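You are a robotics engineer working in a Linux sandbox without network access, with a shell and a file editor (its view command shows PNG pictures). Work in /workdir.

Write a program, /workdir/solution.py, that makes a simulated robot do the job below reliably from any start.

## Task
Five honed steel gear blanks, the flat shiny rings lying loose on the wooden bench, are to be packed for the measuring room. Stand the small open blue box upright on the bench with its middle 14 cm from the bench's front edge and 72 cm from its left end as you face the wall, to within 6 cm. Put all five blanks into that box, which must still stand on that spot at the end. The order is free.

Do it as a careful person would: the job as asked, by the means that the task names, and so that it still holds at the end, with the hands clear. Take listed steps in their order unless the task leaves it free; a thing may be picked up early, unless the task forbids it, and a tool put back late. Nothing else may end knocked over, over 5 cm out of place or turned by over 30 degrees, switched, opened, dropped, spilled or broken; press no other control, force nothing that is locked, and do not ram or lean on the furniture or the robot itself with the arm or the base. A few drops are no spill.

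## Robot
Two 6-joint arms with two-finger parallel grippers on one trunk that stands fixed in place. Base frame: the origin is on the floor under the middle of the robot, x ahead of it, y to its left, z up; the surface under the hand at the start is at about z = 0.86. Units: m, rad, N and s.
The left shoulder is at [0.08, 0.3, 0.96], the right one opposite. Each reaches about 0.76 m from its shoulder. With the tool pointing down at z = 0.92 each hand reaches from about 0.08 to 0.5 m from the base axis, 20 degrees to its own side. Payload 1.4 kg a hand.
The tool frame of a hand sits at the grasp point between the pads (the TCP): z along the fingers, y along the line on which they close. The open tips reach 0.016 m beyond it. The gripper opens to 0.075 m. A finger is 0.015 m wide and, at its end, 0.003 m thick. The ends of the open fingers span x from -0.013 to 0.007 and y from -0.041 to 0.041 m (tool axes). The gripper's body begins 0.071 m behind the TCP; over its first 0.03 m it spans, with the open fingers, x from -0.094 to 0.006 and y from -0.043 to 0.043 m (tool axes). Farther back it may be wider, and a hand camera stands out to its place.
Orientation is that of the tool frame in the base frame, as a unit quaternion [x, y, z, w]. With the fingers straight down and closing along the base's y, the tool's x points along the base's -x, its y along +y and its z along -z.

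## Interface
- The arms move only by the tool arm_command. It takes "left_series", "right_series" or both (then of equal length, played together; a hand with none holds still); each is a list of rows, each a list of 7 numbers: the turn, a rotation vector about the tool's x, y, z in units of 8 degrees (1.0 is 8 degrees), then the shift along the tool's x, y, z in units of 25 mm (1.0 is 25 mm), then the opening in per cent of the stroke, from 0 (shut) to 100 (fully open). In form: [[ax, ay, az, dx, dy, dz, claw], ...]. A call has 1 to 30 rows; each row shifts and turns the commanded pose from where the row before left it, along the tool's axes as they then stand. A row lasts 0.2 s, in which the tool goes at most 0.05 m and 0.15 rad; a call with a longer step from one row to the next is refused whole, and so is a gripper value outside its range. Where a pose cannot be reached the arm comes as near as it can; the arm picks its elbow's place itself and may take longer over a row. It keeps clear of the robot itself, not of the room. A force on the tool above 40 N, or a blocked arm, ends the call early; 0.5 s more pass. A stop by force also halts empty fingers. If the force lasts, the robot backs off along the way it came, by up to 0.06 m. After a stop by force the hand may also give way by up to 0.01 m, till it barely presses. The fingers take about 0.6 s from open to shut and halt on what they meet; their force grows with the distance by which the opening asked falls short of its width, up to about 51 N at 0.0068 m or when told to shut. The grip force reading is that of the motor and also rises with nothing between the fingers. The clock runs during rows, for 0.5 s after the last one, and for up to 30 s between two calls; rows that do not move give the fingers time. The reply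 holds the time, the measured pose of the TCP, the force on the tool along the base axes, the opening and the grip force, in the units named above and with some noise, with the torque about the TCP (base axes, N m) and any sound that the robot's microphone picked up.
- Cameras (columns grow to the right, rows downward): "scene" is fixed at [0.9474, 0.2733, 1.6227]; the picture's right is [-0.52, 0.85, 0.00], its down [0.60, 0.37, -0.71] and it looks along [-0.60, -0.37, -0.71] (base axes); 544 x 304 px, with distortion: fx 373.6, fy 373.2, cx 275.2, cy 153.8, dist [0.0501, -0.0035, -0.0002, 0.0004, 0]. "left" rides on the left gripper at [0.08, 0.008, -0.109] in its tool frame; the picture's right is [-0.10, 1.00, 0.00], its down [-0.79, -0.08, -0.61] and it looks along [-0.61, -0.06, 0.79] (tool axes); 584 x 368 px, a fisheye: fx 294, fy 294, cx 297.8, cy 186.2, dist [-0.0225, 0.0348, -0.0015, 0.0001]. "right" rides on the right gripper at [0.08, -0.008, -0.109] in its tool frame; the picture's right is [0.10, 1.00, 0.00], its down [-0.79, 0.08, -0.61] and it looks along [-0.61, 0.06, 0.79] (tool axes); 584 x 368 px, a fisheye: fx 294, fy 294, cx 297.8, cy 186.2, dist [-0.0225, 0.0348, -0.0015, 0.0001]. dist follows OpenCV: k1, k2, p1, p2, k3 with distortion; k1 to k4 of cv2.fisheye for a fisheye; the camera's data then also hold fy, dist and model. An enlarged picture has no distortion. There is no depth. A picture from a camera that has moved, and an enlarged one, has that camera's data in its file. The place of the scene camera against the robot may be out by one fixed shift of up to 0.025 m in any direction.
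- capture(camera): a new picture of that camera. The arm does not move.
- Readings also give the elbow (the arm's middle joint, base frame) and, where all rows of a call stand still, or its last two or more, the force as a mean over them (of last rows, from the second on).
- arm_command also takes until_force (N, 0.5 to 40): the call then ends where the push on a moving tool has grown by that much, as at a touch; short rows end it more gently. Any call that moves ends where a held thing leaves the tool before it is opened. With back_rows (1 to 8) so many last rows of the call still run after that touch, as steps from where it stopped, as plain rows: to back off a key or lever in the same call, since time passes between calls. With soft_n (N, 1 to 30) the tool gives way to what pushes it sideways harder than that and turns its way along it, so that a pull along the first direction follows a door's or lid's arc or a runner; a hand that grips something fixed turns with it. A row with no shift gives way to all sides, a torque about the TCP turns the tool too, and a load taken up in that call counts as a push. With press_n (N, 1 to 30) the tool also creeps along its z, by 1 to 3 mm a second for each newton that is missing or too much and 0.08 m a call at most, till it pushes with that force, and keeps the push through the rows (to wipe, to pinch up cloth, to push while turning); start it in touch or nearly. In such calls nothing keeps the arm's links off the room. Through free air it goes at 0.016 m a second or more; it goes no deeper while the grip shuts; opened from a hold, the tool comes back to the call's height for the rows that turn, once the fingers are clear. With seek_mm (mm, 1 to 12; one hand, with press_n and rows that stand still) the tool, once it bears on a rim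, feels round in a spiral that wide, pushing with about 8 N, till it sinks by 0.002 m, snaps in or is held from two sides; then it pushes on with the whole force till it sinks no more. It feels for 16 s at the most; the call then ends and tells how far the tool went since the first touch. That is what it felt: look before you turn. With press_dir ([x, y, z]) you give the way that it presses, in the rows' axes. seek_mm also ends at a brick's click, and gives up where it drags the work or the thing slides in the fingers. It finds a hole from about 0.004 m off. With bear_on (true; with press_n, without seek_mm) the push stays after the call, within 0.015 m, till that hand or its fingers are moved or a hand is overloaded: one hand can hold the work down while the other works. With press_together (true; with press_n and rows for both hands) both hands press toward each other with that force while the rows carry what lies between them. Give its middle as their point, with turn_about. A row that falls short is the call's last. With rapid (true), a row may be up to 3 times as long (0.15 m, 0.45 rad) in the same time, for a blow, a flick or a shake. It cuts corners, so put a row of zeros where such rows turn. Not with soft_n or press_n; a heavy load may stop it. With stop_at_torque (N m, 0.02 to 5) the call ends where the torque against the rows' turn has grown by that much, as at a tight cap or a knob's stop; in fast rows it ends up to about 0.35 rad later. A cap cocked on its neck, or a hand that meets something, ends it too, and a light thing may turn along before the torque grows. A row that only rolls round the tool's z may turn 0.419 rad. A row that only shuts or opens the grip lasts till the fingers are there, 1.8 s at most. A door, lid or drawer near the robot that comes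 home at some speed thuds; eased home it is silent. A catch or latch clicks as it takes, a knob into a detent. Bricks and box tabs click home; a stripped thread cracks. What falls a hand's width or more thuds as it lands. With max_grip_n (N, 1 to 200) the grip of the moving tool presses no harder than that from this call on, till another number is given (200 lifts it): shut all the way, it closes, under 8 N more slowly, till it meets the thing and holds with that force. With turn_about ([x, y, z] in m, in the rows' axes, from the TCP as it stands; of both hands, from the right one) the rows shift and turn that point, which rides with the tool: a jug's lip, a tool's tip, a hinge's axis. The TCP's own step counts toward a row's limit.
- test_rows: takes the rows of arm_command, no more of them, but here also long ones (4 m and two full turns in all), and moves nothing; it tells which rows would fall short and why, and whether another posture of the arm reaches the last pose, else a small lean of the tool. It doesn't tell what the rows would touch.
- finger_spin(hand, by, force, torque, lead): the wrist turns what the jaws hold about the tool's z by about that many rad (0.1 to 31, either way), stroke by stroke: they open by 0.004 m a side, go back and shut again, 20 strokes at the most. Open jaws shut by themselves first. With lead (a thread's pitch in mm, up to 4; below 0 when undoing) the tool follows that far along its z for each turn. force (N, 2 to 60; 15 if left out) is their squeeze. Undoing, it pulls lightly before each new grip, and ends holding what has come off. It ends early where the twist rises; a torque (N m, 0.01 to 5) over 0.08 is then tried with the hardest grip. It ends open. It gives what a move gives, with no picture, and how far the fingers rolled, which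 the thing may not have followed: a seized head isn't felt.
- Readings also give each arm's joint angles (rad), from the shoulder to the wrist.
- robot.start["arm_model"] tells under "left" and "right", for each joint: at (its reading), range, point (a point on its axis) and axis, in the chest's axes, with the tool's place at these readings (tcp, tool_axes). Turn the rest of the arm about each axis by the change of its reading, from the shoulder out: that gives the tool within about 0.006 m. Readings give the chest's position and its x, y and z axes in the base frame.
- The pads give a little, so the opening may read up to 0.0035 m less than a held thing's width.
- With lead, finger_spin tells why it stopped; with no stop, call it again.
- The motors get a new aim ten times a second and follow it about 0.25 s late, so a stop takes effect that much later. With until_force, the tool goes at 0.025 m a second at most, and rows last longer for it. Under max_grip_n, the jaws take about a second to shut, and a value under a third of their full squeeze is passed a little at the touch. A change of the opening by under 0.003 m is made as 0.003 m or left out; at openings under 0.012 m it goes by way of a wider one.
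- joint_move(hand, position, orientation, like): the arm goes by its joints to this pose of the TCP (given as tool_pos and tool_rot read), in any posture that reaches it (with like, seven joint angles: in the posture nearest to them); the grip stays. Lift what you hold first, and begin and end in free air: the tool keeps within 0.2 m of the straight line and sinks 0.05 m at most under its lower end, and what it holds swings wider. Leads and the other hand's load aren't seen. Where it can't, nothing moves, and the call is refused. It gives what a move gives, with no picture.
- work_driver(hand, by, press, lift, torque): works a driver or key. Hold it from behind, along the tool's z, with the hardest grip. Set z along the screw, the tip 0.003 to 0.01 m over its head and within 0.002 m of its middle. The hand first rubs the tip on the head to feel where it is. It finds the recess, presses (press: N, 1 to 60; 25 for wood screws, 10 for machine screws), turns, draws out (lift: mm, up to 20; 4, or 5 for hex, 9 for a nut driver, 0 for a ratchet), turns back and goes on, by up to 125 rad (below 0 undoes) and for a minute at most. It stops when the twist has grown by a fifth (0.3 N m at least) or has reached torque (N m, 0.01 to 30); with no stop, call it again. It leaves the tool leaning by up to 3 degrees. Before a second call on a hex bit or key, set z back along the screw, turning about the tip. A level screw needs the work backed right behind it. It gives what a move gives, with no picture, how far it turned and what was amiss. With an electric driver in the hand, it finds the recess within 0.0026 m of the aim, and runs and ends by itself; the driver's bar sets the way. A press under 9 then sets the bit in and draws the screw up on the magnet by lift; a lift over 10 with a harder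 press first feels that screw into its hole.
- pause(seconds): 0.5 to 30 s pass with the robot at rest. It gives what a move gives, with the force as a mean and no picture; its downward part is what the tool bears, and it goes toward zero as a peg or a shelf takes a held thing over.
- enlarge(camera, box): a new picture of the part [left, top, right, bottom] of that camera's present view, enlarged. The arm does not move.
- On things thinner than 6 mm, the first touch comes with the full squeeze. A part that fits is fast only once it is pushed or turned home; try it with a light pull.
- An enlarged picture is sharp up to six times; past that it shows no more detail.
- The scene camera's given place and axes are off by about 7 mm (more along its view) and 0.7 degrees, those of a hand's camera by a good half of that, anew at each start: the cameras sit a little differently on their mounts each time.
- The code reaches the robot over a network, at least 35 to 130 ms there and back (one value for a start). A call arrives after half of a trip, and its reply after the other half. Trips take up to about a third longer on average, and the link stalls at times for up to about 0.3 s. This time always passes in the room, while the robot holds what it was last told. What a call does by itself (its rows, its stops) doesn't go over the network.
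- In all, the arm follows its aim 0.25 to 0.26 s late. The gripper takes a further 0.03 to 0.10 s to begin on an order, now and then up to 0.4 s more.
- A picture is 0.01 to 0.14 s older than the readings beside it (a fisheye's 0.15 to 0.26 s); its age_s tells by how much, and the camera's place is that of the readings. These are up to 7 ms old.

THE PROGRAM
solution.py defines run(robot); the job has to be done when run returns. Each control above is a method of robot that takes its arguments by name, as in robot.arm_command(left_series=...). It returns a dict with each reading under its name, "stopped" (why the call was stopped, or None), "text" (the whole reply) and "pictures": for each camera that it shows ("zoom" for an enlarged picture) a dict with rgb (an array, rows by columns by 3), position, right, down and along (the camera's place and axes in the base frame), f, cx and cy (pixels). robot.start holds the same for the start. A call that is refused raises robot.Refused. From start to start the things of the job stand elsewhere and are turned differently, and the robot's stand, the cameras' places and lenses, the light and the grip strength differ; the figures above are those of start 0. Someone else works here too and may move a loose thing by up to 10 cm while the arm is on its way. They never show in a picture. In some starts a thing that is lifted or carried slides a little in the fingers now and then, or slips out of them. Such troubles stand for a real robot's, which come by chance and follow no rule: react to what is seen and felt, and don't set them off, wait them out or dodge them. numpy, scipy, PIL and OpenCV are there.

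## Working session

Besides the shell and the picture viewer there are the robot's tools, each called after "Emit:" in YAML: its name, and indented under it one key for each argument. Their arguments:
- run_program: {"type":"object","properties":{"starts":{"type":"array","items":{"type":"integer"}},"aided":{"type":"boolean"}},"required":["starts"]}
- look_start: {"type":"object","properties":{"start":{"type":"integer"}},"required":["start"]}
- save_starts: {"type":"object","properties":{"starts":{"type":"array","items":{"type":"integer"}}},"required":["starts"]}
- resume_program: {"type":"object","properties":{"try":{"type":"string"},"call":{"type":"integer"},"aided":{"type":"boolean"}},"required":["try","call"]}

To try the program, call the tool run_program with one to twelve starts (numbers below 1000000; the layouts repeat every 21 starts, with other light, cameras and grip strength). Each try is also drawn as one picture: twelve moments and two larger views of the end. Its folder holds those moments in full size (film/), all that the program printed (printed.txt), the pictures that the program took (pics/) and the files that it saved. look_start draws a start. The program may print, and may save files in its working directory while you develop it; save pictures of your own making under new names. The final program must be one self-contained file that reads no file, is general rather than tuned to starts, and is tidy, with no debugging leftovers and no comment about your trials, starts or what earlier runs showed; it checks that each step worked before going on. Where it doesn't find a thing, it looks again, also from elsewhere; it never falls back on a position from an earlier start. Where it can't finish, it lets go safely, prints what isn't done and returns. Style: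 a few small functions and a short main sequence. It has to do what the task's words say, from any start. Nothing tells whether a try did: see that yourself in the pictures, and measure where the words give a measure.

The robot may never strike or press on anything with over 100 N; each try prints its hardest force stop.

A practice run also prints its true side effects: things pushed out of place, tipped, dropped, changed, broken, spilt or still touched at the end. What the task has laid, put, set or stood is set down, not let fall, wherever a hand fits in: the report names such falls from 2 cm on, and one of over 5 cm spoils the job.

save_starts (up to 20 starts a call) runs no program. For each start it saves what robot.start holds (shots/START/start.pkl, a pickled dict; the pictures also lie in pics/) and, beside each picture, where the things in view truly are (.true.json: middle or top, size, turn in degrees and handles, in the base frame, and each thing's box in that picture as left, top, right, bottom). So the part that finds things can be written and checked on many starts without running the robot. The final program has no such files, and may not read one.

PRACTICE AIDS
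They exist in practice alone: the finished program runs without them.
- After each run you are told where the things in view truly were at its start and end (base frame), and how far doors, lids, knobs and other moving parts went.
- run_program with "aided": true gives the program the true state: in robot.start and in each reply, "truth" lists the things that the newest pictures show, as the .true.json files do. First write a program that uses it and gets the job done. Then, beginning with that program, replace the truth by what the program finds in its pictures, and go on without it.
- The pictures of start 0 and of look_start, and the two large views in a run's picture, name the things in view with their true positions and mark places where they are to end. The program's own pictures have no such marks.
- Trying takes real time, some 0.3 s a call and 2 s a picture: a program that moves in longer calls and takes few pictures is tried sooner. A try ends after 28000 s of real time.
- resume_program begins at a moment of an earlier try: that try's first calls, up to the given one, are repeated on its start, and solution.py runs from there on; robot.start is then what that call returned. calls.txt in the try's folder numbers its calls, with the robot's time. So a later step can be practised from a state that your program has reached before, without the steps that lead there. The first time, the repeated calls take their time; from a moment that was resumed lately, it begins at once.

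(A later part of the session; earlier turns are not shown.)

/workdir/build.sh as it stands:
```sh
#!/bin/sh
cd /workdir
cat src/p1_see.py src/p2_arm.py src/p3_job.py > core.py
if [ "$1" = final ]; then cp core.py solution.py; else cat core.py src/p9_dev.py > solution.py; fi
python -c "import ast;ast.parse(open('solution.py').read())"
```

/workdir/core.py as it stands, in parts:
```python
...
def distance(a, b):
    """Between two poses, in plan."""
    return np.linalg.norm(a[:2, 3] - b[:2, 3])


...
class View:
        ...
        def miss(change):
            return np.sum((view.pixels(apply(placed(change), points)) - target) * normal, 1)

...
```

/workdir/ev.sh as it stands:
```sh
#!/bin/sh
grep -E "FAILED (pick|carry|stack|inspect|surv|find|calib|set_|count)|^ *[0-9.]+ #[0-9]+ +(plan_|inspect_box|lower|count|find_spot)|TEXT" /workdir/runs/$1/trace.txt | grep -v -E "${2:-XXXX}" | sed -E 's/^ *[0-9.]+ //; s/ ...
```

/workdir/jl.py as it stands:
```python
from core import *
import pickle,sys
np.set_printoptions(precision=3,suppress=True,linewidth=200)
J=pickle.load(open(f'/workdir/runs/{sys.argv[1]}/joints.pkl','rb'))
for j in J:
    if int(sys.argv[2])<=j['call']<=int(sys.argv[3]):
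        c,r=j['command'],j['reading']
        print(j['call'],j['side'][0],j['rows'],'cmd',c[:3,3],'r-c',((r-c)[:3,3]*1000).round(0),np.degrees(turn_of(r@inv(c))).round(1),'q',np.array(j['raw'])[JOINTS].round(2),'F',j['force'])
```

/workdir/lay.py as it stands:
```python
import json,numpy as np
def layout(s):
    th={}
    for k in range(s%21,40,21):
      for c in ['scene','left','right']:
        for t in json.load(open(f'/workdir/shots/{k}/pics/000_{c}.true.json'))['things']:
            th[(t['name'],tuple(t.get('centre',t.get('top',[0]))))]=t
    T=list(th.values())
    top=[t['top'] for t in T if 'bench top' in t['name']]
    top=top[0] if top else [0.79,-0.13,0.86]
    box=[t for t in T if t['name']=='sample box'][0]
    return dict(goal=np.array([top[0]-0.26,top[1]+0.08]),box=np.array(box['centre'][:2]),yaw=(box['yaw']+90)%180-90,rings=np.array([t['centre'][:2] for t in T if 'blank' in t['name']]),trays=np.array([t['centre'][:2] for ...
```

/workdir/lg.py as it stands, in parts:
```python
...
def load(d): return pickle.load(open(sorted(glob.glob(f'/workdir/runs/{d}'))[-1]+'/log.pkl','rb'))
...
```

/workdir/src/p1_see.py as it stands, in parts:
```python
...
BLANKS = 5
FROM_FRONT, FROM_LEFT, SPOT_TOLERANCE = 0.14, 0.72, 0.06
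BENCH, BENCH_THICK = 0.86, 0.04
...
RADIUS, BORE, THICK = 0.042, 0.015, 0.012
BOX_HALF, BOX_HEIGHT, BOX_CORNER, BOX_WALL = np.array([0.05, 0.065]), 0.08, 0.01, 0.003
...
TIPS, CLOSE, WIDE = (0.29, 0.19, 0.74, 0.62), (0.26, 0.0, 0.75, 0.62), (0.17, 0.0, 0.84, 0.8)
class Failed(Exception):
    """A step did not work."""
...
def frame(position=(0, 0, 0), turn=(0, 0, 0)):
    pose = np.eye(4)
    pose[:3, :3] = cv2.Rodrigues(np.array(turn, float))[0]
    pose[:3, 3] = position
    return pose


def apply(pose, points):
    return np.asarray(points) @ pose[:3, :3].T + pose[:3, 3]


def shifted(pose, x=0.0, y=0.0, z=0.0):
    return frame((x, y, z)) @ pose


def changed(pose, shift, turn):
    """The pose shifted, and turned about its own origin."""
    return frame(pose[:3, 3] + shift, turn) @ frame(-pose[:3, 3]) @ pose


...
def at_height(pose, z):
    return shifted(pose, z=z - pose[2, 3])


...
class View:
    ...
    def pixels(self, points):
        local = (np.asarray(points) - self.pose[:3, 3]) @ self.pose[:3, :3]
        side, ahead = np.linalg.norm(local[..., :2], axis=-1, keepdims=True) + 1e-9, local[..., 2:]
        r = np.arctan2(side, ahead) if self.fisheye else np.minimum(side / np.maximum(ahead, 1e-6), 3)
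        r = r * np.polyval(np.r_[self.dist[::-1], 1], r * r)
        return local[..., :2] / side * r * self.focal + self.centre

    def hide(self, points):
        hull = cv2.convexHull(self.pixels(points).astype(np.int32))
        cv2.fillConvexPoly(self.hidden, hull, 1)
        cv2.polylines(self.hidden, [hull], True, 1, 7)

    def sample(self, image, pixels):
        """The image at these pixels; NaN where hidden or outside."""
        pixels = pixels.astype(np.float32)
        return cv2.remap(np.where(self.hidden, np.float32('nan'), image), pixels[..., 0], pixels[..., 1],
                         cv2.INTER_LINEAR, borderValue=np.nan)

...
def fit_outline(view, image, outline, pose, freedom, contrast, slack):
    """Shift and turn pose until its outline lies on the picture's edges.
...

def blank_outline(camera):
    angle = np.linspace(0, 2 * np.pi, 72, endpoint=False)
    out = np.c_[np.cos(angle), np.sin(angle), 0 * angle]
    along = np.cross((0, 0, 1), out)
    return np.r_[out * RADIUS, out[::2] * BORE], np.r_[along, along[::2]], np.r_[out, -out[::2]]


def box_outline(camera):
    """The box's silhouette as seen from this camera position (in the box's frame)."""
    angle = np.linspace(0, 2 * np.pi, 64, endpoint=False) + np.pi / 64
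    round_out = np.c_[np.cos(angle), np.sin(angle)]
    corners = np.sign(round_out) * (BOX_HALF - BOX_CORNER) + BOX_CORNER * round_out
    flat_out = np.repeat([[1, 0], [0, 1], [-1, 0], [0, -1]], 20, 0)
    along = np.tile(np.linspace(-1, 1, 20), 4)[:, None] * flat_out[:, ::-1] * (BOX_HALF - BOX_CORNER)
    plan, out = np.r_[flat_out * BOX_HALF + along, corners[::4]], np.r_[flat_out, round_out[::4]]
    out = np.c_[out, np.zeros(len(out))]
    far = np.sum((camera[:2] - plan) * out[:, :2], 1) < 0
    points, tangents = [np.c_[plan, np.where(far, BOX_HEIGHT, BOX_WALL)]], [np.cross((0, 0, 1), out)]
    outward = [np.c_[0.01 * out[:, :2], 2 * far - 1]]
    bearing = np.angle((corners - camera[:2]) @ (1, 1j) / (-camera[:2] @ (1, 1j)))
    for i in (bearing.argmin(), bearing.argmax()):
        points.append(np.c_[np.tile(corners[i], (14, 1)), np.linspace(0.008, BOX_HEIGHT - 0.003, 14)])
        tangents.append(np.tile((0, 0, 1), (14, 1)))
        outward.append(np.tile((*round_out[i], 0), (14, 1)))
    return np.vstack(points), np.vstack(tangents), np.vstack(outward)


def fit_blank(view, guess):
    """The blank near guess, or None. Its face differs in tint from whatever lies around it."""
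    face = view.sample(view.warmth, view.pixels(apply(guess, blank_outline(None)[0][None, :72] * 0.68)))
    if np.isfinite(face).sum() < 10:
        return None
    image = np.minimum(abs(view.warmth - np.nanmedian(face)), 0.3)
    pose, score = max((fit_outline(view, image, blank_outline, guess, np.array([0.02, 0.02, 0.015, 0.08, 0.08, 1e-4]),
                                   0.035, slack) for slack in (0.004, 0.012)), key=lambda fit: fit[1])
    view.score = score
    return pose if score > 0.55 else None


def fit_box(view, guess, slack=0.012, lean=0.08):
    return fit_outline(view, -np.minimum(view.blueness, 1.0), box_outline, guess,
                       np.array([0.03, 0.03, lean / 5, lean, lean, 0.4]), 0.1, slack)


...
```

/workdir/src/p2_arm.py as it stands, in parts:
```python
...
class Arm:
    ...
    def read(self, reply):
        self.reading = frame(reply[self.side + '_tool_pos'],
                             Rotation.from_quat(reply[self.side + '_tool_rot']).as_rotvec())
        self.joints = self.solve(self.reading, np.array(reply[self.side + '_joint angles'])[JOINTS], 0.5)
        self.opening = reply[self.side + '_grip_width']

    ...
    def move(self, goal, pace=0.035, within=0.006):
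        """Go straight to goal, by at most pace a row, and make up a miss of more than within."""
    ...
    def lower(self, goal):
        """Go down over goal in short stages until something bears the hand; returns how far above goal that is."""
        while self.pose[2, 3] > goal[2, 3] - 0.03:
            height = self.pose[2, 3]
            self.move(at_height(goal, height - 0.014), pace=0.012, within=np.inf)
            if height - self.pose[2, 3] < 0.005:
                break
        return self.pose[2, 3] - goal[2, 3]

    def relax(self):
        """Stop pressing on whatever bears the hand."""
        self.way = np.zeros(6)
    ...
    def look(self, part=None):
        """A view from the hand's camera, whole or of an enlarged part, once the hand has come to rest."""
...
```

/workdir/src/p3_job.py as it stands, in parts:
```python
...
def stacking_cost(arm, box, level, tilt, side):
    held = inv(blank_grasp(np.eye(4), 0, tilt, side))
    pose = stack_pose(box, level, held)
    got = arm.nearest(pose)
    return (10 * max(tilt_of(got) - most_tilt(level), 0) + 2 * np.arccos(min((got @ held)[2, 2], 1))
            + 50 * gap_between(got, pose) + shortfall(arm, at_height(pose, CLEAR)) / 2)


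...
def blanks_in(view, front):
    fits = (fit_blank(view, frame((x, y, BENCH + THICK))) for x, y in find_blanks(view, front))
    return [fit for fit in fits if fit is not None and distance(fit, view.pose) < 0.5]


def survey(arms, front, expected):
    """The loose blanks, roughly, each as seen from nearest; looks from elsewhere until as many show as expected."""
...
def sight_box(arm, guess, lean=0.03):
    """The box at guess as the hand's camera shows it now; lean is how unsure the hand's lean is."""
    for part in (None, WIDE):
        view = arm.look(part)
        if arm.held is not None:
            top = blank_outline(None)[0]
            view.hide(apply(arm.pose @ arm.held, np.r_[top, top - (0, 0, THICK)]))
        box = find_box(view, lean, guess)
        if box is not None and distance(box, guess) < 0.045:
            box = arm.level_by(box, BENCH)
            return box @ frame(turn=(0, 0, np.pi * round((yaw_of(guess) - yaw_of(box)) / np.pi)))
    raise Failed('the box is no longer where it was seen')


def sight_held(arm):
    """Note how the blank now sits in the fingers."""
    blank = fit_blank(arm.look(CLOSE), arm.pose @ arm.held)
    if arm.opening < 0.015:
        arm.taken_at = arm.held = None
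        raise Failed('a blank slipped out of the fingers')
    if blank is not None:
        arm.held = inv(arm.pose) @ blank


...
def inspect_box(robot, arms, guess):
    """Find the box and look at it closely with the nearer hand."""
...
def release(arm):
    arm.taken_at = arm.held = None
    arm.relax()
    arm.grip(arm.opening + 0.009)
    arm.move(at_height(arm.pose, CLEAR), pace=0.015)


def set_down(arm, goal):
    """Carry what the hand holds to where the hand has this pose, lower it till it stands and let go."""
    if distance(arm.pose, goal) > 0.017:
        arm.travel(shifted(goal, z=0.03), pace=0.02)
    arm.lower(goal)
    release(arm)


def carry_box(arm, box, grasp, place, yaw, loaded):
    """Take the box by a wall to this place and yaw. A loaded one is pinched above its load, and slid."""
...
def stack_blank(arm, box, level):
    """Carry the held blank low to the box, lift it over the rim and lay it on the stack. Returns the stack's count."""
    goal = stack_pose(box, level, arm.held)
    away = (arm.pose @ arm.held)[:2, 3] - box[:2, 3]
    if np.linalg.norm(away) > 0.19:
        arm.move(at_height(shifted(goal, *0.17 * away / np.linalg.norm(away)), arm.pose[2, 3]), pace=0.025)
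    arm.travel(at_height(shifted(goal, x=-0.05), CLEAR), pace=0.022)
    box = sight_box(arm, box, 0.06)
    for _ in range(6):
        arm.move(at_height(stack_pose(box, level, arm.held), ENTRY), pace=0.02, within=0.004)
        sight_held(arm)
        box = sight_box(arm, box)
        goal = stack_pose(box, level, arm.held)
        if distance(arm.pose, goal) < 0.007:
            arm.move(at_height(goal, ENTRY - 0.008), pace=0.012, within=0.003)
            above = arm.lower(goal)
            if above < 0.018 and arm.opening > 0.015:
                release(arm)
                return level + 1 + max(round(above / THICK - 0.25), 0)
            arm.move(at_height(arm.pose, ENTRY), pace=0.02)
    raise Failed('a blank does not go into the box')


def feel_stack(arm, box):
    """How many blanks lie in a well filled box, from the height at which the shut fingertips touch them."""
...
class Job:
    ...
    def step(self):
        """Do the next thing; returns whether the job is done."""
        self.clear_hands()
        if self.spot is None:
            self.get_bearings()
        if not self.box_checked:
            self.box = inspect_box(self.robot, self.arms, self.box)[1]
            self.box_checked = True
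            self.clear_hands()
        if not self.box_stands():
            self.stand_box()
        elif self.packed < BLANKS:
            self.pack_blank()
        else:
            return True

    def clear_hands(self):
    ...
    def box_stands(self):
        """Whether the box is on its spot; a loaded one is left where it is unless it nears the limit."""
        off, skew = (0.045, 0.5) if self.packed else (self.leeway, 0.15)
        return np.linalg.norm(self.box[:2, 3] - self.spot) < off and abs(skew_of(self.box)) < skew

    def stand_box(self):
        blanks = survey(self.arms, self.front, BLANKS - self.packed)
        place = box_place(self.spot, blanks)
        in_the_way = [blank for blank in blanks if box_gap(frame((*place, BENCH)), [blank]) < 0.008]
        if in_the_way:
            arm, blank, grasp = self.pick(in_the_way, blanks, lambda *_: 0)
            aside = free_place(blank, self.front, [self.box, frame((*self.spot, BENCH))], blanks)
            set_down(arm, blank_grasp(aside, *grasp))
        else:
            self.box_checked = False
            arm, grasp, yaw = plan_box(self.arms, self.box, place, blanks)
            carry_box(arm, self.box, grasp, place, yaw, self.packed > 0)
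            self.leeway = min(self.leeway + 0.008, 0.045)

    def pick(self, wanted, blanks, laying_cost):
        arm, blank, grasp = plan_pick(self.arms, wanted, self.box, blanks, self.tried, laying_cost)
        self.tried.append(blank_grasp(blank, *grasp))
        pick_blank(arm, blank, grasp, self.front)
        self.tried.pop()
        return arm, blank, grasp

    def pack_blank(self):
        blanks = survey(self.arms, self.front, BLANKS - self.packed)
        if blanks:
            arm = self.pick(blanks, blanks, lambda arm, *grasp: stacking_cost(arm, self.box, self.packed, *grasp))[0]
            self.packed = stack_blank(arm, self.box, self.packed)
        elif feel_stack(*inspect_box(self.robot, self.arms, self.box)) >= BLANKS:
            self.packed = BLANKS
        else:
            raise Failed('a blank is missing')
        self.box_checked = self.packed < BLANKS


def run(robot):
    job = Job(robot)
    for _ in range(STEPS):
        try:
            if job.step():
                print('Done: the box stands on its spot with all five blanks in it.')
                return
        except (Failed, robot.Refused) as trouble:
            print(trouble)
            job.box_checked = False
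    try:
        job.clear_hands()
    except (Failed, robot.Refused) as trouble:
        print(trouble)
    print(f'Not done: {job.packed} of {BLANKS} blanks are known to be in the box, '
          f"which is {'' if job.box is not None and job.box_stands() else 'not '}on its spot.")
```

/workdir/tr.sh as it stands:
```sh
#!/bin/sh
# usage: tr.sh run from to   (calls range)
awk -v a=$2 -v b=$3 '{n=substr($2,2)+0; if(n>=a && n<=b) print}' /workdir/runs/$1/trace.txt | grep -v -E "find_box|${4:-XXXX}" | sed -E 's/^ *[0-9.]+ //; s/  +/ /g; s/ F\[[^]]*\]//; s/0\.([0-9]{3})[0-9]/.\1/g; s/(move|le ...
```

```bash
cd /workdir && python - <<'EOF'
import re
def sub(path, old, new):
    s=open(path).read(); assert s.count(old)==1,(path,old,s.count(old)); open(path,'w').write(s.replace(old,new))
p1,p2,p3='src/p1_see.py','src/p2_arm.py','src/p3_job.py'
s=open(p1).read()
a=s.index('def fit_blank'); b=s.index('def fit_box')
s=s[:a]+'''def fit_blank(view, guesses):
    """The blank near one of these poses, or None. Its face differs in tint from whatever lies around it."""
    fits, freedom = [], np.array([0.02, 0.02, 0.015, 0.08, 0.08, 1e-4])
    for guess in guesses:
        face = view.sample(view.warmth, view.pixels(apply(guess, blank_outline()[0][None, :72] * 0.68)))
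        if np.isfinite(face).sum() >= 10:
            image = np.minimum(abs(view.warmth - np.nanmedian(face)), 0.3)
            fits += [fit_outline(view, image, blank_outline, guess, freedom, 0.035, slack) for slack in (0.004, 0.012)]
    pose, score = max(fits, key=lambda fit: fit[1], default=(None, 0))
    view.score = score
    return pose if score > 0.55 else None


'''+s[b:]
s=s.replace('def blank_outline(camera):','def blank_outline(camera=None):')
s=s.replace('''def box_outline(camera):''','''def blank_points(blank):
    top = blank_outline()[0]
    return apply(blank, np.r_[top, top - (0, 0, THICK)])


def box_outline(camera):''')
s=s.replace('FROM_FRONT, FROM_LEFT, SPOT_TOLERANCE = 0.14, 0.72, 0.06','FROM_FRONT, FROM_LEFT = 0.14, 0.72')
open(p1,'w').write(s)
sub(p2,'''        """Go down over goal in short stages until something bears the hand; returns how far above goal that is."""
        while self.pose[2, 3] > goal[2, 3] - 0.03:
            height = self.pose[2, 3]
            self.move(at_height(goal, height - 0.014), pace=0.012, within=np.inf)
            if height - self.pose[2, 3] < 0.005:
                break
        return self.pose[2, 3] - goal[2, 3]
''','''        """Go down over goal in short stages until something bears the hand; returns how far above goal that is.

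        Well above goal, one short stage may be mere friction, so it takes two."""
        above, stalls = self.pose[2, 3] - goal[2, 3], 0
        while above > -0.03 and stalls < (2 if above > 0.008 else 1):
            self.move(shifted(goal, z=above - 0.014), pace=0.012, within=np.inf)
            before, above = above, self.pose[2, 3] - goal[2, 3]
            stalls = stalls + 1 if before - above < 0.005 else 0
        return above
''')
sub(p3,'fit_blank(view, frame((x, y, BENCH + THICK)))','fit_blank(view, [frame((x, y, BENCH + THICK))])')
sub(p3,'''            top = blank_outline(None)[0]
            view.hide(apply(arm.pose @ arm.held, np.r_[top, top - (0, 0, THICK)]))
''','''            view.hide(blank_points(arm.pose @ arm.held))
''')
sub(p3,'''    """Note how the blank now sits in the fingers."""
    blank = fit_blank(arm.look(CLOSE), arm.pose @ arm.held)
''','''    """Note how the blank now sits in the fingers; it may have swung about the line on which they close."""
    view = arm.look(CLOSE)
    blank = fit_blank(view, [arm.pose @ changed(arm.held, 0, (0, swing, 0)) for swing in np.arange(-0.6, 0.5, 0.2)])
''')
sub(p3,'''lift it over the rim and lay it on the stack. Returns the stack's count."""''','''lift it over the rim and lay it on a stack of this many."""''')
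sub(p3,'''            above = arm.lower(goal)
            if above < 0.018 and arm.opening > 0.015:
                release(arm)
                return level + 1 + max(round(above / THICK - 0.25), 0)
''','''            arm.lower(goal)
            drop = blank_points(arm.pose @ arm.held)[:, 2].min() - (BENCH + BOX_WALL + level * THICK)
            if drop < 0.018 and arm.opening > 0.015:
                return release(arm)
''')
sub(p3,'''        if not self.box_stands():
            self.stand_box()
        elif self.packed < BLANKS:
            self.pack_blank()
        else:
            return True
''','''        blanks = survey(self.arms, self.front, BLANKS - self.packed)
        if not self.box_stands():
            self.stand_box(blanks)
        elif blanks:
            self.pack_blank(blanks)
        elif self.packed < BLANKS:
            self.count_packed()
        else:
            return True
''')
sub(p3,'''    def stand_box(self):
        blanks = survey(self.arms, self.front, BLANKS - self.packed)
''','''    def stand_box(self, blanks):
''')
s=open(p3).read()
a=s.index('    def pack_blank'); b=s.index('def run(')
s=s[:a]+'''    def pack_blank(self, blanks):
        """Lay one more blank in the box. Any that is not to be seen may have slipped into it."""
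        level = min(self.packed, BLANKS - 1)
        arm = self.pick(blanks, blanks, lambda arm, *grasp: stacking_cost(arm, self.box, level, *grasp))[0]
        stack_blank(arm, self.box, max(level, BLANKS - len(blanks)))
        self.packed = level + 1
        self.box_checked = self.packed < BLANKS

    def count_packed(self):
        if feel_stack(*inspect_box(self.robot, self.arms, self.box)) < BLANKS:
            raise Failed('a blank is missing')
        self.packed, self.box_checked = BLANKS, False


'''+s[b:]
s=s.replace('(0.045, 0.5) if self.packed','(0.035, 0.5) if self.packed')
open(p3,'w').write(s)
EOF
./build.sh; cat > t_phantom.py <<'EOF'
from lg import *
for d in sorted(glob.glob(f'runs/{sys.argv[1]}_*')):
    L=load(d[5:]);out=[]
    for i,l in enumerate(L):
        if l['tag'] not in('survey','inspect_box') : continue
        T=[np.array(t['xyz'] if 'xyz' in t else t.get('middle_m',[0,0,0])) for t in l['truth'] if 'blank' in t['name']] if l.get('truth') else []
        if not out: print(l['truth'][0])
        out.append(i)
    break
EOF
python t_phantom.py 011; cat an6.py
```

```text
{'name': 'sample box', 'centre': [0.631, -0.06, 0.9], 'size': [0.1, 0.13, 0.08], 'yaw': -112.0, 'tilt': 0, 'foot_top_z': [0.86, 0.94]}
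import re,glob,sys,numpy as np
from lay import layout
for r in sorted(glob.glob('runs/'+sys.argv[1]+'*')):
    L=layout(int(r.split('start')[1])); side=None; seen={}
    for l in open(r+'/trace.txt'):
        m=re.search(r'move (left|right)',l)
        if m: side=m[1]
        m=re.search(r'level_by \[(\S+) (\S+) (\S+) .*lean \[(.*)\] rise (\S+)',l)
        if m and float(m[3])>0.866 and float(m[3])<0.885:
            p=np.array([float(m[1]),float(m[2])]); d=np.linalg.norm(L['rings']-p,axis=1); k=d.argmin()
            if d[k]<0.03: seen[side,k]='%s(%.2f,%.2f) e%s lean[%s] rise%.0f'%(side[0],*L['rings'][k],((p-L['rings'][k])*1000).round().astype(int).tolist(),' '.join(m[4].split()),float(m[5])*1000)
    print(r); [print('    ',v) for k,v in sorted(seen.items())]
```

```bash
cd /workdir && cat > t_phantom.py <<'EOF'
from lg import *
from multiprocessing import Pool
def one(d):
    L=load(d[5:]);ph=[];miss=[];n=0;errs=[]
    for i,l in enumerate(L):
        if l['tag'] not in('survey',) or not l.get('truth'): continue
        T=np.array([t['centre'] for t in l['truth'] if 'blank' in t['name'] and t['centre'][2]<0.868]).reshape(-1,3)
        front=[t for t in pickle.load(open(d+'/log.pkl','rb'))[0]['truth'] if 'bench top' in t['name']] if 0 else None
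        B=[p for k,p in l.get('fits',[]) if k=='blank' and distance(p,l['cam'])<0.5];n+=1
        for b in B:
            e=np.linalg.norm(T[:,:2]-b[:2,3],axis=1).min() if len(T) else 1
            if e>0.05: ph.append((i,b[:3,3].round(3)))
            else: errs.append(e)
        for t in T:
            if np.linalg.norm(t[:2]-l['cam'][:2,3])<0.45 and not any(np.linalg.norm(t[:2]-b[:2,3])<0.05 for b in B): miss.append((i,l['side'][0],t[:2]))
    return d[5:],n,'maxerr',round(max(errs),3),'phantoms',ph,'missed',miss
for d in sorted(glob.glob(f'runs/{sys.argv[1]}_*')): print(*one(d))
EOF
python t_phantom.py 011
```

```text
011_start13 10 maxerr 0.017 phantoms [] missed []
011_start2 14 maxerr 0.013 phantoms [] missed []
011_start7 18 maxerr 0.022 phantoms [] missed []
011_start8 14 maxerr 0.029 phantoms [] missed []
```

Emit:
run_program:
  starts: [0,3,9,10,11,15,19,20]
  aided: true

```text
start 0: the program ran to its end; ended at 404 s after 285 calls; force stops 0; side effects: none; picture: runs/012_start0/film.png
truly, at the start (base frame, m): sample box middle [0.632, -0.114, 0.9], turned -173.0 degrees; checking bench top top [0.69, -0.23, 0.86], turned 90.0 degrees; honed gear blank middle [0.35, 0.202, 0.866], turned 81.0 degrees; honed gear blank middle [0.506, 0.235, 0.866], turned -17.0 degrees; honed gear blank middle [0.368, -0.284, 0.866], turned -74.0 degrees; honed gear blank middle [0.559, -0.277, 0.866], turned 178.0 degrees; honed gear blank middle [0.424, 0.021, 0.866], turned -64.0 degrees; sponge middle [0.69, 0.386, 0.876]; blue peg tray middle [0.69, 0.141, 0.893], turned -90.0 degrees; chip brush middle [0.701, 0.48, 0.89], turned -180.0 degrees; green peg tray middle [0.69, -0.529, 0.893], turned -90.0 degrees
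truly, at the end (base frame, m): sample box middle [0.435, -0.144, 0.9], turned 178.0 degrees; checking bench top top [0.69, -0.23, 0.86], turned 90.0 degrees; honed gear blank middle [0.441, -0.131, 0.905], turned 48.0 degrees; honed gear blank middle [0.441, -0.158, 0.917], turned -11.0 degrees; honed gear blank middle [0.438, -0.132, 0.893], turned 175.0 degrees; sponge middle [0.69, 0.386, 0.876]
truly, parts that move: top bench drawer slides from 0 (shut) to 420 (open) mm: 0 at the start, 0 to 0 on the way, 0 at the end; gauge plunger slides from 0 (shut) to 28 (open) mm: -0 at the start, -0 to -0 on the way, -0 at the end; parts scale tare button slides from 0 (shut) to 2 (open) mm: -0 at the start, -0 to -0 on the way, -0 at the end; demagnetiser switch turns from 0 (shut) to 90 (open) degrees: 0 at the start, 0 to 0 on the way, 0 at the end
Done: the box stands on its spot with all five blanks in it.
time 404.0 calls 285 pictures 61

start 3: the program ran to its end; ended at 444 s after 297 calls; force stops 0; side effects: none; picture: runs/012_start3/film.png
truly, at the start (base frame, m): sample box middle [0.681, -0.131, 0.9], turned 144.0 degrees; checking bench top top [0.74, -0.13, 0.86], turned 90.0 degrees; honed gear blank middle [0.373, 0.19, 0.866], turned 90.0 degrees; honed gear blank middle [0.497, 0.221, 0.866], turned -157.0 degrees; honed gear blank middle [0.383, -0.219, 0.866], turned -49.0 degrees; honed gear blank middle [0.499, -0.255, 0.866], turned 94.0 degrees; honed gear blank middle [0.433, 0.1, 0.866], turned 90.0 degrees; blue peg tray middle [0.683, 0.205, 0.893], turned -90.0 degrees; sponge middle [0.683, 0.45, 0.876]; green peg tray middle [0.683, -0.465, 0.893], turned -90.0 degrees; top bench drawer middle [0.546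, -0.62, 0.71], slid to 0.0 (shut 0.0, open 0.42)
truly, at the end (base frame, m): sample box middle [0.49, -0.02, 0.9], turned -178.0 degrees; checking bench top top [0.74, -0.13, 0.86], turned 90.0 degrees; honed gear blank middle [0.492, -0.029, 0.917], turned 101.0 degrees; honed gear blank middle [0.489, -0.029, 0.905], turned -148.0 degrees; honed gear blank middle [0.494, -0.005, 0.882], turned -58.0 degrees; honed gear blank middle [0.491, -0.032, 0.893], turned 105.0 degrees
truly, parts that move: top bench drawer slides from 0 (shut) to 420 (open) mm: 0 at the start, 0 to 0 on the way, 0 at the end; gauge plunger slides from 0 (shut) to 28 (open) mm: -0 at the start, -0 to -0 on the way, -0 at the end; parts scale tare button slides from 0 (shut) to 2 (open) mm: -0 at the start, -0 to -0 on the way, -0 at the end; demagnetiser switch turns from 0 (shut) to 90 (open) degrees: 0 at the start, 0 to 0 on the way, 0 at the end
a blank is no longer where it was seen
Done: the box stands on its spot with all five blanks in it.
time 443.8 calls 297 pictures 69

start 9: the program ran to its end; ended at 441 s after 301 calls; force stops 0; side effects: none; picture: runs/012_start9/film.png
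truly, at the start (base frame, m): sample box middle [0.693, -0.046, 0.9], turned -29.0 degrees; checking bench top top [0.74, -0.08, 0.86], turned 90.0 degrees; honed gear blank middle [0.374, 0.24, 0.866], turned 90.0 degrees; honed gear blank middle [0.503, 0.278, 0.866], turned -47.0 degrees; honed gear blank middle [0.396, -0.285, 0.866], turned -157.0 degrees; honed gear blank middle [0.543, -0.176, 0.866], turned 136.0 degrees; honed gear blank middle [0.437, 0.141, 0.866], turned 179.0 degrees; blue peg tray middle [0.684, 0.255, 0.893], turned -90.0 degrees; green peg tray middle [0.684, -0.415, 0.893], turned -90.0 degrees; top bench drawer middle [0.546, -0.57, 0.71], slid to 0.0 (shut 0.0, open 0.42); sponge middle [0.684, 0.5, 0.876]
truly, at the end (base frame, m): sample box middle [0.485, -0.01, 0.9], turned 1.0 degrees; checking bench top top [0.74, -0.08, 0.86], turned 90.0 degrees; honed gear blank middle [0.486, -0.017, 0.917], turned 96.0 degrees; honed gear blank middle [0.488, -0.019, 0.905], turned -42.0 degrees; honed gear blank middle [0.488, 0.004, 0.882], turned -159.0 degrees; honed gear blank middle [0.487, -0.022, 0.893], turned -167.0 degrees; blue peg tray middle [0.684, 0.255, 0.893], turned -90.0 degrees; green peg tray middle [0.684, -0.415, 0.893], turned -90.0 degrees
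truly, parts that move: top bench drawer slides from 0 (shut) to 420 (open) mm: 0 at the start, 0 to 0 on the way, 0 at the end; gauge plunger slides from 0 (shut) to 28 (open) mm: -0 at the start, -0 to -0 on the way, -0 at the end; parts scale tare button slides from 0 (shut) to 2 (open) mm: -0 at the start, -0 to -0 on the way, -0 at the end; demagnetiser switch turns from 0 (shut) to 90 (open) degrees: 0 at the start, 0 to 0 on the way, 0 at the end
a blank is no longer where it was seen
Done: the box stands on its spot with all five blanks in it.
time 440.6 calls 301 pictures 70

start 10: the program ran to its end; ended at 463 s after 319 calls; force stops 0; side effects: none; picture: runs/012_start10/film.png
truly, at the start (base frame, m): sample box middle [0.627, -0.032, 0.9], turned 104.0 degrees; checking bench top top [0.74, -0.13, 0.86], turned 90.0 degrees; honed gear blank middle [0.424, 0.306, 0.866], turned 73.0 degrees; honed gear blank middle [0.545, 0.231, 0.866], turned -171.0 degrees; honed gear blank middle [0.449, -0.232, 0.866], turned 130.0 degrees; honed gear blank middle [0.596, -0.2, 0.866], turned -171.0 degrees; honed gear blank middle [0.476, 0.086, 0.866], turned -91.0 degrees; green peg tray middle [0.74, -0.445, 0.893], turned -90.0 degrees; top bench drawer middle [0.546, -0.62, 0.71], slid to 0.0 (shut 0.0, open 0.42); blue peg tray middle [0.74, 0.225, 0.893], turned -90.0 degrees
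truly, at the end (base frame, m): sample box middle [0.492, -0.051, 0.9], turned -177.0 degrees; checking bench top top [0.74, -0.13, 0.86], turned 90.0 degrees; honed gear blank middle [0.491, -0.066, 0.893], turned 68.0 degrees; honed gear blank middle [0.492, -0.061, 0.905], turned -166.0 degrees; honed gear blank middle [0.491, -0.037, 0.881], turned -177.0 degrees; honed gear blank middle [0.493, -0.061, 0.917], turned -158.0 degrees
truly, parts that move: top bench drawer slides from 0 (shut) to 420 (open) mm: 0 at the start, 0 to 0 on the way, 0 at the end; gauge plunger slides from 0 (shut) to 28 (open) mm: -0 at the start, -0 to -0 on the way, -0 at the end; parts scale tare button slides from 0 (shut) to 2 (open) mm: -0 at the start, -0 to -0 on the way, -0 at the end; demagnetiser switch turns from 0 (shut) to 90 (open) degrees: 0 at the start, 0 to 0 on the way, 0 at the end
stopped in row 2 (right hand): the held thing left the tool; the commanded pose is now the measured one
Done: the box stands on its spot with all five blanks in it.
time 462.6 calls 319 pictures 68

start 11: the program ran to its end; ended at 477 s after 318 calls; force stops 0; side effects: none; picture: runs/012_start11/film.png
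truly, at the start (base frame, m): sample box middle [0.678, 0.069, 0.9], turned -89.0 degrees; checking bench top top [0.74, 0.02, 0.86], turned 90.0 degrees; honed gear blank middle [0.421, 0.345, 0.866], turned 174.0 degrees; honed gear blank middle [0.535, 0.327, 0.866], turned 172.0 degrees; honed gear blank middle [0.381, -0.196, 0.866], turned 120.0 degrees; honed gear blank middle [0.551, -0.223, 0.866], turned -174.0 degrees; honed gear blank middle [0.49, 0.222, 0.866], turned 90.0 degrees; top bench drawer middle [0.546, -0.47, 0.71], slid to 0.0 (shut 0.0, open 0.42); green peg tray middle [0.74, -0.343, 0.893], turned -90.0 degrees; middle bench drawer middle [0.539, -0.47, 0.512], slid to 0.0 (shut 0.0, open 0.42); blue peg tray middle [0.74, 0.327, 0.893], turned -90.0 degrees
truly, at the end (base frame, m): sample box middle [0.492, 0.081, 0.9], turned 3.0 degrees; checking bench top top [0.74, 0.02, 0.86], turned 90.0 degrees; honed gear blank middle [0.493, 0.07, 0.894], turned 171.0 degrees; honed gear blank middle [0.498, 0.071, 0.906], turned 152.0 degrees; honed gear blank middle [0.494, 0.093, 0.917], turned 179.0 degrees; honed gear blank middle [0.493, 0.067, 0.882], turned 96.0 degrees
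truly, parts that move: top bench drawer slides from 0 (shut) to 420 (open) mm: 0 at the start, 0 to 0 on the way, 0 at the end; middle bench drawer slides from 0 (shut) to 420 (open) mm: 0 at the start, 0 to 0 on the way, 0 at the end; gauge plunger slides from 0 (shut) to 28 (open) mm: -0 at the start, -0 to -0 on the way, -0 at the end; parts scale tare button slides from 0 (shut) to 2 (open) mm: -0 at the start, -0 to -0 on the way, -0 at the end; demagnetiser switch turns from 0 (shut) to 90 (open) degrees: 0 at the start, 0 to 0 on the way, 0 at the end
something holds the right hand back
Done: the box stands on its spot with all five blanks in it.
time 476.9 calls 318 pictures 72

start 15: the program ran to its end; ended at 420 s after 284 calls; force stops 0; side effects: none; picture: runs/012_start15/film.png
truly, at the start (base frame, m): sample box middle [0.665, -0.015, 0.9], turned 173.0 degrees; checking bench top top [0.79, -0.03, 0.86], turned 90.0 degrees; honed gear blank middle [0.437, 0.29, 0.866], turned 90.0 degrees; honed gear blank middle [0.557, 0.319, 0.866], turned -102.0 degrees; honed gear blank middle [0.439, -0.265, 0.866], turned 85.0 degrees; honed gear blank middle [0.538, -0.136, 0.866], turned 177.0 degrees; honed gear blank middle [0.48, 0.189, 0.866], turned 1.0 degrees; top bench drawer middle [0.596, -0.52, 0.71], slid to 0.0 (shut 0.0, open 0.42); blue peg tray middle [0.747, 0.305, 0.893], turned -90.0 degrees; green peg tray middle [0.747, -0.365, 0.893], turned -90.0 degrees
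truly, at the end (base frame, m): sample box middle [0.543, 0.049, 0.9], turned -178.0 degrees; checking bench top top [0.79, -0.03, 0.86], turned 90.0 degrees; honed gear blank middle [0.547, 0.06, 0.918], turned 80.0 degrees; honed gear blank middle [0.547, 0.06, 0.906], turned 164.0 degrees; honed gear blank middle [0.545, 0.038, 0.894], turned 2.0 degrees
truly, parts that move: top bench drawer slides from 0 (shut) to 420 (open) mm: 0 at the start, 0 to 0 on the way, 0 at the end; gauge plunger slides from 0 (shut) to 28 (open) mm: -0 at the start, -0 to -0 on the way, -0 at the end; parts scale tare button slides from 0 (shut) to 2 (open) mm: -0 at the start, -0 to -0 on the way, -0 at the end
Done: the box stands on its spot with all five blanks in it.
time 419.8 calls 284 pictures 62

start 19: the program ran to its end; ended at 408 s after 283 calls; force stops 0; side effects: none; picture: runs/012_start19/film.png
truly, at the start (base frame, m): sample box middle [0.688, -0.047, 0.9], turned 95.0 degrees; checking bench top top [0.74, -0.08, 0.86], turned 90.0 degrees; honed gear blank middle [0.398, 0.283, 0.866], turned -77.0 degrees; honed gear blank middle [0.512, 0.271, 0.866], turned -76.0 degrees; honed gear blank middle [0.403, -0.153, 0.866], turned 175.0 degrees; honed gear blank middle [0.5, -0.309, 0.866], turned 143.0 degrees; honed gear blank middle [0.451, 0.139, 0.866], turned 130.0 degrees; green peg tray middle [0.698, -0.415, 0.893], turned -90.0 degrees; top bench drawer middle [0.546, -0.57, 0.71], slid to 0.0 (shut 0.0, open 0.42); blue peg tray middle [0.698, 0.255, 0.893], turned -90.0 degrees; sponge middle [0.698, 0.5, 0.876]
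truly, at the end (base frame, m): sample box middle [0.487, 0.007, 0.9], turned 180.0 degrees; checking bench top top [0.74, -0.08, 0.86], turned 90.0 degrees; honed gear blank middle [0.487, -0.007, 0.87], turned -77.0 degrees; honed gear blank middle [0.489, -0.002, 0.906], turned -77.0 degrees; honed gear blank middle [0.487, -0.001, 0.918], turned -162.0 degrees; honed gear blank middle [0.49, 0.022, 0.882], turned 139.0 degrees; honed gear blank middle [0.49, -0.005, 0.894], turned 139.0 degrees
truly, parts that move: top bench drawer slides from 0 (shut) to 420 (open) mm: 0 at the start, 0 to 0 on the way, 0 at the end; gauge plunger slides from 0 (shut) to 28 (open) mm: -0 at the start, -0 to -0 on the way, -0 at the end; parts scale tare button slides from 0 (shut) to 2 (open) mm: -0 at the start, -0 to -0 on the way, -0 at the end; demagnetiser switch turns from 0 (shut) to 90 (open) degrees: 0 at the start, 0 to 0 on the way, 0 at the end; middle bench drawer slides from 0 (shut) to 420 (open) mm: 0 at the start, 0 to 0 on the way, 0 at the end
Done: the box stands on its spot with all five blanks in it.
time 407.6 calls 283 pictures 62

start 20: the program ran to its end; ended at 420 s after 287 calls; force stops 0; side effects: none; picture: runs/012_start20/film.png
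truly, at the start (base frame, m): sample box middle [0.693, -0.063, 0.9], turned -90.0 degrees; checking bench top top [0.74, -0.08, 0.86], turned 90.0 degrees; honed gear blank middle [0.391, 0.267, 0.866], turned 78.0 degrees; honed gear blank middle [0.518, 0.282, 0.866], turned 113.0 degrees; honed gear blank middle [0.43, -0.313, 0.866], turned -12.0 degrees; honed gear blank middle [0.5, -0.164, 0.866], turned 174.0 degrees; honed gear blank middle [0.462, 0.124, 0.866], turned 84.0 degrees; blue peg tray middle [0.698, 0.255, 0.893], turned -90.0 degrees; top bench drawer middle [0.546, -0.57, 0.71], slid to 0.0 (shut 0.0, open 0.42); green peg tray middle [0.698, -0.415, 0.893], turned -90.0 degrees; sponge middle [0.698, 0.5, 0.876]
truly, at the end (base frame, m): sample box middle [0.478, -0.024, 0.9], turned 0.0 degrees; checking bench top top [0.74, -0.08, 0.86], turned 90.0 degrees; honed gear blank middle [0.476, -0.037, 0.893], turned 84.0 degrees; honed gear blank middle [0.479, -0.034, 0.905], turned 119.0 degrees; honed gear blank middle [0.478, -0.01, 0.882], turned -11.0 degrees; honed gear blank middle [0.477, -0.031, 0.917], turned 96.0 degrees
truly, parts that move: top bench drawer slides from 0 (shut) to 420 (open) mm: 0 at the start, 0 to 0 on the way, 0 at the end; gauge plunger slides from 0 (shut) to 28 (open) mm: -0 at the start, -0 to -0 on the way, -0 at the end; parts scale tare button slides from 0 (shut) to 2 (open) mm: -0 at the start, -0 to -0 on the way, -0 at the end; demagnetiser switch turns from 0 (shut) to 90 (open) degrees: 0 at the start, 0 to 0 on the way, 0 at the end; middle bench drawer slides from 0 (shut) to 420 (open) mm: 0 at the start, 0 to 0 on the way, 0 at the end
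Done: the box stands on its spot with all five blanks in it.
time 420.4 calls 287 pictures 61
```

```bash
cd /workdir && for s in 11 10 3; do echo == $s; ./ev.sh 012_start$s plan_pick; done; grep -h " lower " runs/012*/trace.txt | awk '{printf "%s ", $4}'; cat an7.py
```

```text
== 11
#25 find_spot [.485 .107]
#34 inspect_box (left, [.680 .065 .860 y91.8])
#39 plan_box (right, (.030, 1.1170, -1), 3.1416)
#56 FAILED carry_box something holds the right hand back
#67 inspect_box (left, [.595 .041 .860 y92.8])
#72 plan_box (right, (.048, .907, -1), 3.1416)
#94 lower .000
#105 inspect_box (left, [.496 .076 .860 y3.3])
#145 lower .000
#182 lower .000
#221 lower .001
#262 lower -.000
#301 lower -.000
#313 inspect_box (left, [.496 .077 .860 y3.1])
== 10
#25 find_spot [ .484 -.038]
#34 inspect_box (right, [.631 -.036 .860 y99.4])
#39 plan_box (right, (.164, .802, -1), 3.1416)
#55 lower .006
#66 inspect_box (right, [.496 -.054 .860 y-1.6])
#104 lower -.001
#147 lower -.000
#168 TEXT right joints allow a turn about the tool's z of: [1.571, -2.443] | stopped in row 2 (right hand): the held thing left the tool
#168 FAILED pick_blank stopped in row 2 (right hand): the held thing left the tool
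#179 inspect_box (right, [.497 -.054 .860 y-1.5])
#219 lower .000
#260 lower .003
#303 lower -.001
#314 inspect_box (right, [.497 -.054 .860 y-1.8])
== 3
#25 find_spot [ .485 -.028]
#34 inspect_box (right, [.688 -.143 .860 y140.4])
#39 plan_box (right, (.879, .907, 1), 3.1416)
#57 lower .000
#68 inspect_box (right, [.498 -.028 .860 y-1.4])
#81 FAILED pick_blank a blank is no longer where it was seen
#90 inspect_box (right, [.499 -.028 .860 y-1.5])
#129 lower .000
#170 lower -.000
#205 lower .000
#244 lower -.002
#281 lower .000
#292 inspect_box (right, [.499 -.026 .860 y-1.1])
-0.0030 -0.0004 -0.0016 -0.0016 -0.0004 -0.0004 0.0061 -0.0015 -0.0008 0.0008 0.0030 -0.0014 0.0008 0.0002 0.0003 0.0010 -0.0002 -0.0007 -0.0009 0.0018 0.0010 0.0015 0.0010 -0.0007 -0.0024 0.0003 0.0009 -0.0001 0.0007 -0.0002 -0.0041 0.0007 -0.0004 -0.0010 0.0008 -0.0006 0.0009 0.0006 -0.0006 0.0001 -0.0021 0.0004 -0.0040 0.0004 0.0002 0.0004 0.0016 0.0002 from lg import *
from lay import layout
def bear(p,s): return np.arctan2(p[1,3]-0.3*s,p[0,3]-0.06)
def normal_err(l,s):
    # lean vector in the bearing frame that levels the fitted thing
    kind,f=min(l['fits'],key=lambda f:distance(f[1],l['hand']))
    raw=l['reading']@inv(l['hand'])@f
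    w=np.cross(raw[:3,2],(0,0,1)); fixed=frame(l['reading'][:3,3],w)@frame(-l['reading'][:3,3])@raw
    return apply(frame(turn=(0,0,-bear(l['reading'],s))),w),(0.872 if kind=='blank' else 0.86)-fixed[2,3]
for r in sorted(glob.glob('runs/'+sys.argv[1]+'*')):
    L=load(r[5:]); g=layout(int(r.split('start')[1]))['goal']; true=np.array([g[0]-.14,g[1]+.72])
    print(r)
    for side,s in(('left',1),('right',-1)):
        for tag in('sight_blank','sight_box'):
            o=[]
            for l in L:
                if l['side']==side and l['tag']==tag and l.get('fits') and (tag=='sight_blank' or not .015<l['opening']<.029):
                    w,z=normal_err(l,s); o.append('b%.0f:%.1f,%.1f,%.0f'%(np.degrees(bear(l['reading'],s)),*np.degrees(w[:2]),z*1000))
            print('  ',side[0],tag[6:],' '.join(o[:9]))
    lv=[l for l in L if l['side']=='left' and l['tag']=='sight_blank' and l.get('fits')]
    for l in L:
        if l['tag']=='find_spot' and lv:
            v=view(l); a=np.array(find_corner(v),float)-true
            w,z=normal_err(lv[0],1); p=l['reading'][:3,3]
            fix=shifted(frame(p,apply(frame(turn=(0,0,bear(l['reading'],1))),w))@frame(-p),z=z)
            v.pose=fix@v.pose; b=(np.array(find_corner(v),float)-true)*1000
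            print('     err',(a*1000).round(),'levelled',b.round())
```

```bash
cd /workdir && ./tr.sh 012_start11 39 105 "look|relax"; python jl.py 012_start11 49 58
```

```text
#39 survey ([.419 .341 .872 y-0.0 n0.0,0.0], [.405 -.207 .872 y-0.0 n0.0,0.0], [.488 .218 .872 y-0.0 n0.0,0.0], [.535 .323 .872 y-0.0 n0.0,0.0], [.585 -.241 .872 y-0.0 n0
#39 plan_box (right, (.030, 1.1170, -1), 3.1416)
#39 BEGIN carry_box (right, [.680 .065 .860 y91.8 n0.0,0.0], (.030, 1.1170, -1), [.485 .087], 3.1416, False)
#40 move <.508 -.036 1.0100 y30.4 t33.0 r0.0> miss [ 3. 0.4 -0.8] 0.4 w.030
#42 level_by [.697 .079 .889 y85.9 n-4.1,-2.6] lean [-0.2 4.8] rise -.011
#43 move <.659 .026 .985 y-4.0 t64.0 r0.0> miss [-0.6 -0.1 0.7] 2.1 w.030
#44 move <.659 .026 .982 y-4.0 t64.0 r0.0> miss [-1.3 -0.4 0.4] 1.5 w.030
#48 level_by [.668 .081 .871 y-0.9 n0.1,-2.9] lean [-2.8 6.1] rise -.020
#49 move <.657 .013 .982 y-0.8 t64.0 r0.0> miss [-1. -1.9 -0.8] 0.5 w.030
#51 level_by [.655 .074 .857 y0.3 n-0.4,-0.6] lean [-3.2 6.7] rise -.017
#52 move <.644 .010 .982 y0.3 t64.0 r0.0> miss [ 0.5 1.5 -0.8] 0.6 w.030
#54 level_by [.654 .075 .861 y0.3 n-0.2,-0.2] lean [-3.3 7. ] rise -.018
#56 FAILED move something holds the right hand back
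#56 FAILED carry_box something holds the right hand back
#59 move <.650 .013 .985 y0.6 t66.8 r2.2> miss [-0.1 1.8 -1.4] 0.5 w.030
#60 move <.300 -.330 1.0800 y8.6 t34.0 r0.0> miss [ 0.4 -0.4 -0.3] 0.5 w.030
#60 BEGIN inspect_box (., (left, right), [.680 .065 .860 y91.8 n0.0,0.0])
#62 move <.514 .061 1.0100 y-27.7 t33.0 r0.0> miss [-0.9 0.6 -4.2] 0.1 w.075
#65 move <.501 .082 1.0100 y-26.3 t33.0 r0.0> miss [ 1.8 -0. 2.2] 0.2 w.075
#67 level_by [.592 .041 .862 y92.8 n1.1,-0.0] lean [-0.5 1.1] rise .000
#67 inspect_box (left, [.595 .041 .860 y92.8 n0.0,0.0])
#68 move <.300 .330 1.0800 y-8.6 t34.0 r0.0> miss [-1.1 0.3 1.8] 0.1 w.075
#72 survey ([.375 -.217 .872 y-0.0 n0.0,0.0], [.422 .343 .872 y-0.0 n0.0,0.0], [.490 .221 .872 y-0.0 n0.0,0.0], [.538 .326 .872 y-0.0 n0.0,0.0], [.538 -.257 .872 y-0.0 n0
#72 plan_box (right, (.048, .907, -1), 3.1416)
#72 BEGIN carry_box (right, [.595 .041 .860 y92.8 n0.0,0.0], (.048, .907, -1), [.485 .087], 3.1416, False)
#73 move <.498 -.020 1.0100 y32.5 t33.0 r0.0> miss [-1. 0.1 -0.8] 0.5 w.030
#75 level_by [.595 .045 .849 y88.3 n0.4,2.6] lean [-1.3 5.3] rise -.011
#76 move <.579 .004 .985 y-1.8 t52.0 r0.0> miss [-0. 0.6 0.8] 0.5 w.030
#77 move <.579 .004 .976 y-1.8 t52.0 r0.0> miss [-0.5 0.1 -1.5] 0.3 w.030
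#79 level_by [.593 .058 .867 y88.2 n-0.9,-0.7] lean [-1.4 6.4] rise -.018
#82 move <.574 .009 .976 y-1.8 t52.0 r0.0> miss [-0.2 -0. -0.1] 0.2 w.030
#84 level_by [.591 .056 .860 y88.5 n-0.1,-0.2] lean [-1.6 6.6] rise -.018
#85 move <.574 .008 .931 y-1.5 t52.0 r0.0> miss [ 0.6 -0.1 -1.9] 0.4 w.030
#86 grip w.002 f57.1
#88 move <.575 .008 .959 y-1.8 t51.7 r-0.0> miss [-1.3 -0.1 0.1] 0.2 w.002
#89 move <.561 .008 .959 y-1.8 t51.7 r-0.0> miss [-0.6 0.5 0.4] 0.2 w.002
#91 move <.533 .072 .959 y89.8 t51.7 r-0.0> miss [-1.2 0.8 -2.3] 0.9 w.002
#92 move <.533 .072 .943 y89.8 t51.7 r-0.0> miss [ 1.6 -0.5 9.4] 1.2 w.002
#93 move <.533 .072 .938 y89.8 t51.7 r-0.0> miss [-2.5 0.5 -6.2] 0.5 w.002
#94 move <.533 .072 .918 y89.8 t51.7 r-0.0> miss [ 0.4 0.2 11.9] 1.3 w.002
#94 lower .000
#96 grip w.011 f0.0
#97 move <.533 .072 .985 y89.8 t52.8 r0.1> miss [-0.3 -0.9 -2.1] 1.5 w.011
#97 set_down None
#97 carry_box None
#98 move <.300 -.330 1.0800 y8.6 t34.0 r0.0> miss [ 0.3 -2.4 -1.2] 0.4 w.011
#98 BEGIN inspect_box (., (left, right), [.595 .041 .860 y92.8 n0.0,0.0])
#100 move <.413 .100 1.0100 y-29.4 t33.0 r0.0> miss [-1.8 -2.1 -2.9] 0.3 w.075
#103 move <.404 .119 1.0100 y-27.6 t33.0 r0.0> miss [1.9 0.3 2. ] 0.4 w.075
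#105 level_by [.494 .074 .859 y3.3 n0.7,0.7] lean [0.4 0.8] rise .000
#105 inspect_box (left, [.496 .076 .860 y3.3 n0.0,0.0])
49 r 4 cmd [0.658 0.011 1.013] r-c [ -2.   0. -10.] [-0.8  0.7 -0.3] q [0.59 0.94 0.8  0.28 2.09 0.33] F [-1.4, -0.5, -1.9]
52 r 3 cmd [0.644 0.013 1.01 ] r-c [  1.  -2. -11.] [-0.8  0.9 -0.5] q [0.59 0.85 0.96 0.19 2.06 0.32] F [6.5, 5.3, 0.8]
55 r 8 cmd [0.644 0.012 0.945] r-c [ 8.  3. 29.] [ 2.3 -4.2 -0.4] q [ 0.59  0.86  1.11 -0.05  2.08  0.33] F [4.5, 2.1, 3.1]
56 r 2 cmd [0.635 0.005 0.926] r-c [16.  9. 47.] [ 5.2 -7.5 -0.7] q [ 0.59  0.85  1.12 -0.04  2.07  0.33] F [4.5, 3.6, 4.2]
57 r 4 cmd [0.637 0.006 0.985] r-c [ 0. -1. -5.] [ 0.1  0.1 -0.5] q [0.59 0.83 1.06 0.16 2.06 0.33] F [-3.8, -1.6, -1.8]
58 r 2 cmd [0.653 0.015 0.989] r-c [-2. -2.  7.] [ 0.2 -0.4  0.1] q [0.59 0.85 1.03 0.06 2.06 0.33] F [-12.6, -9.0, -2.1]
```

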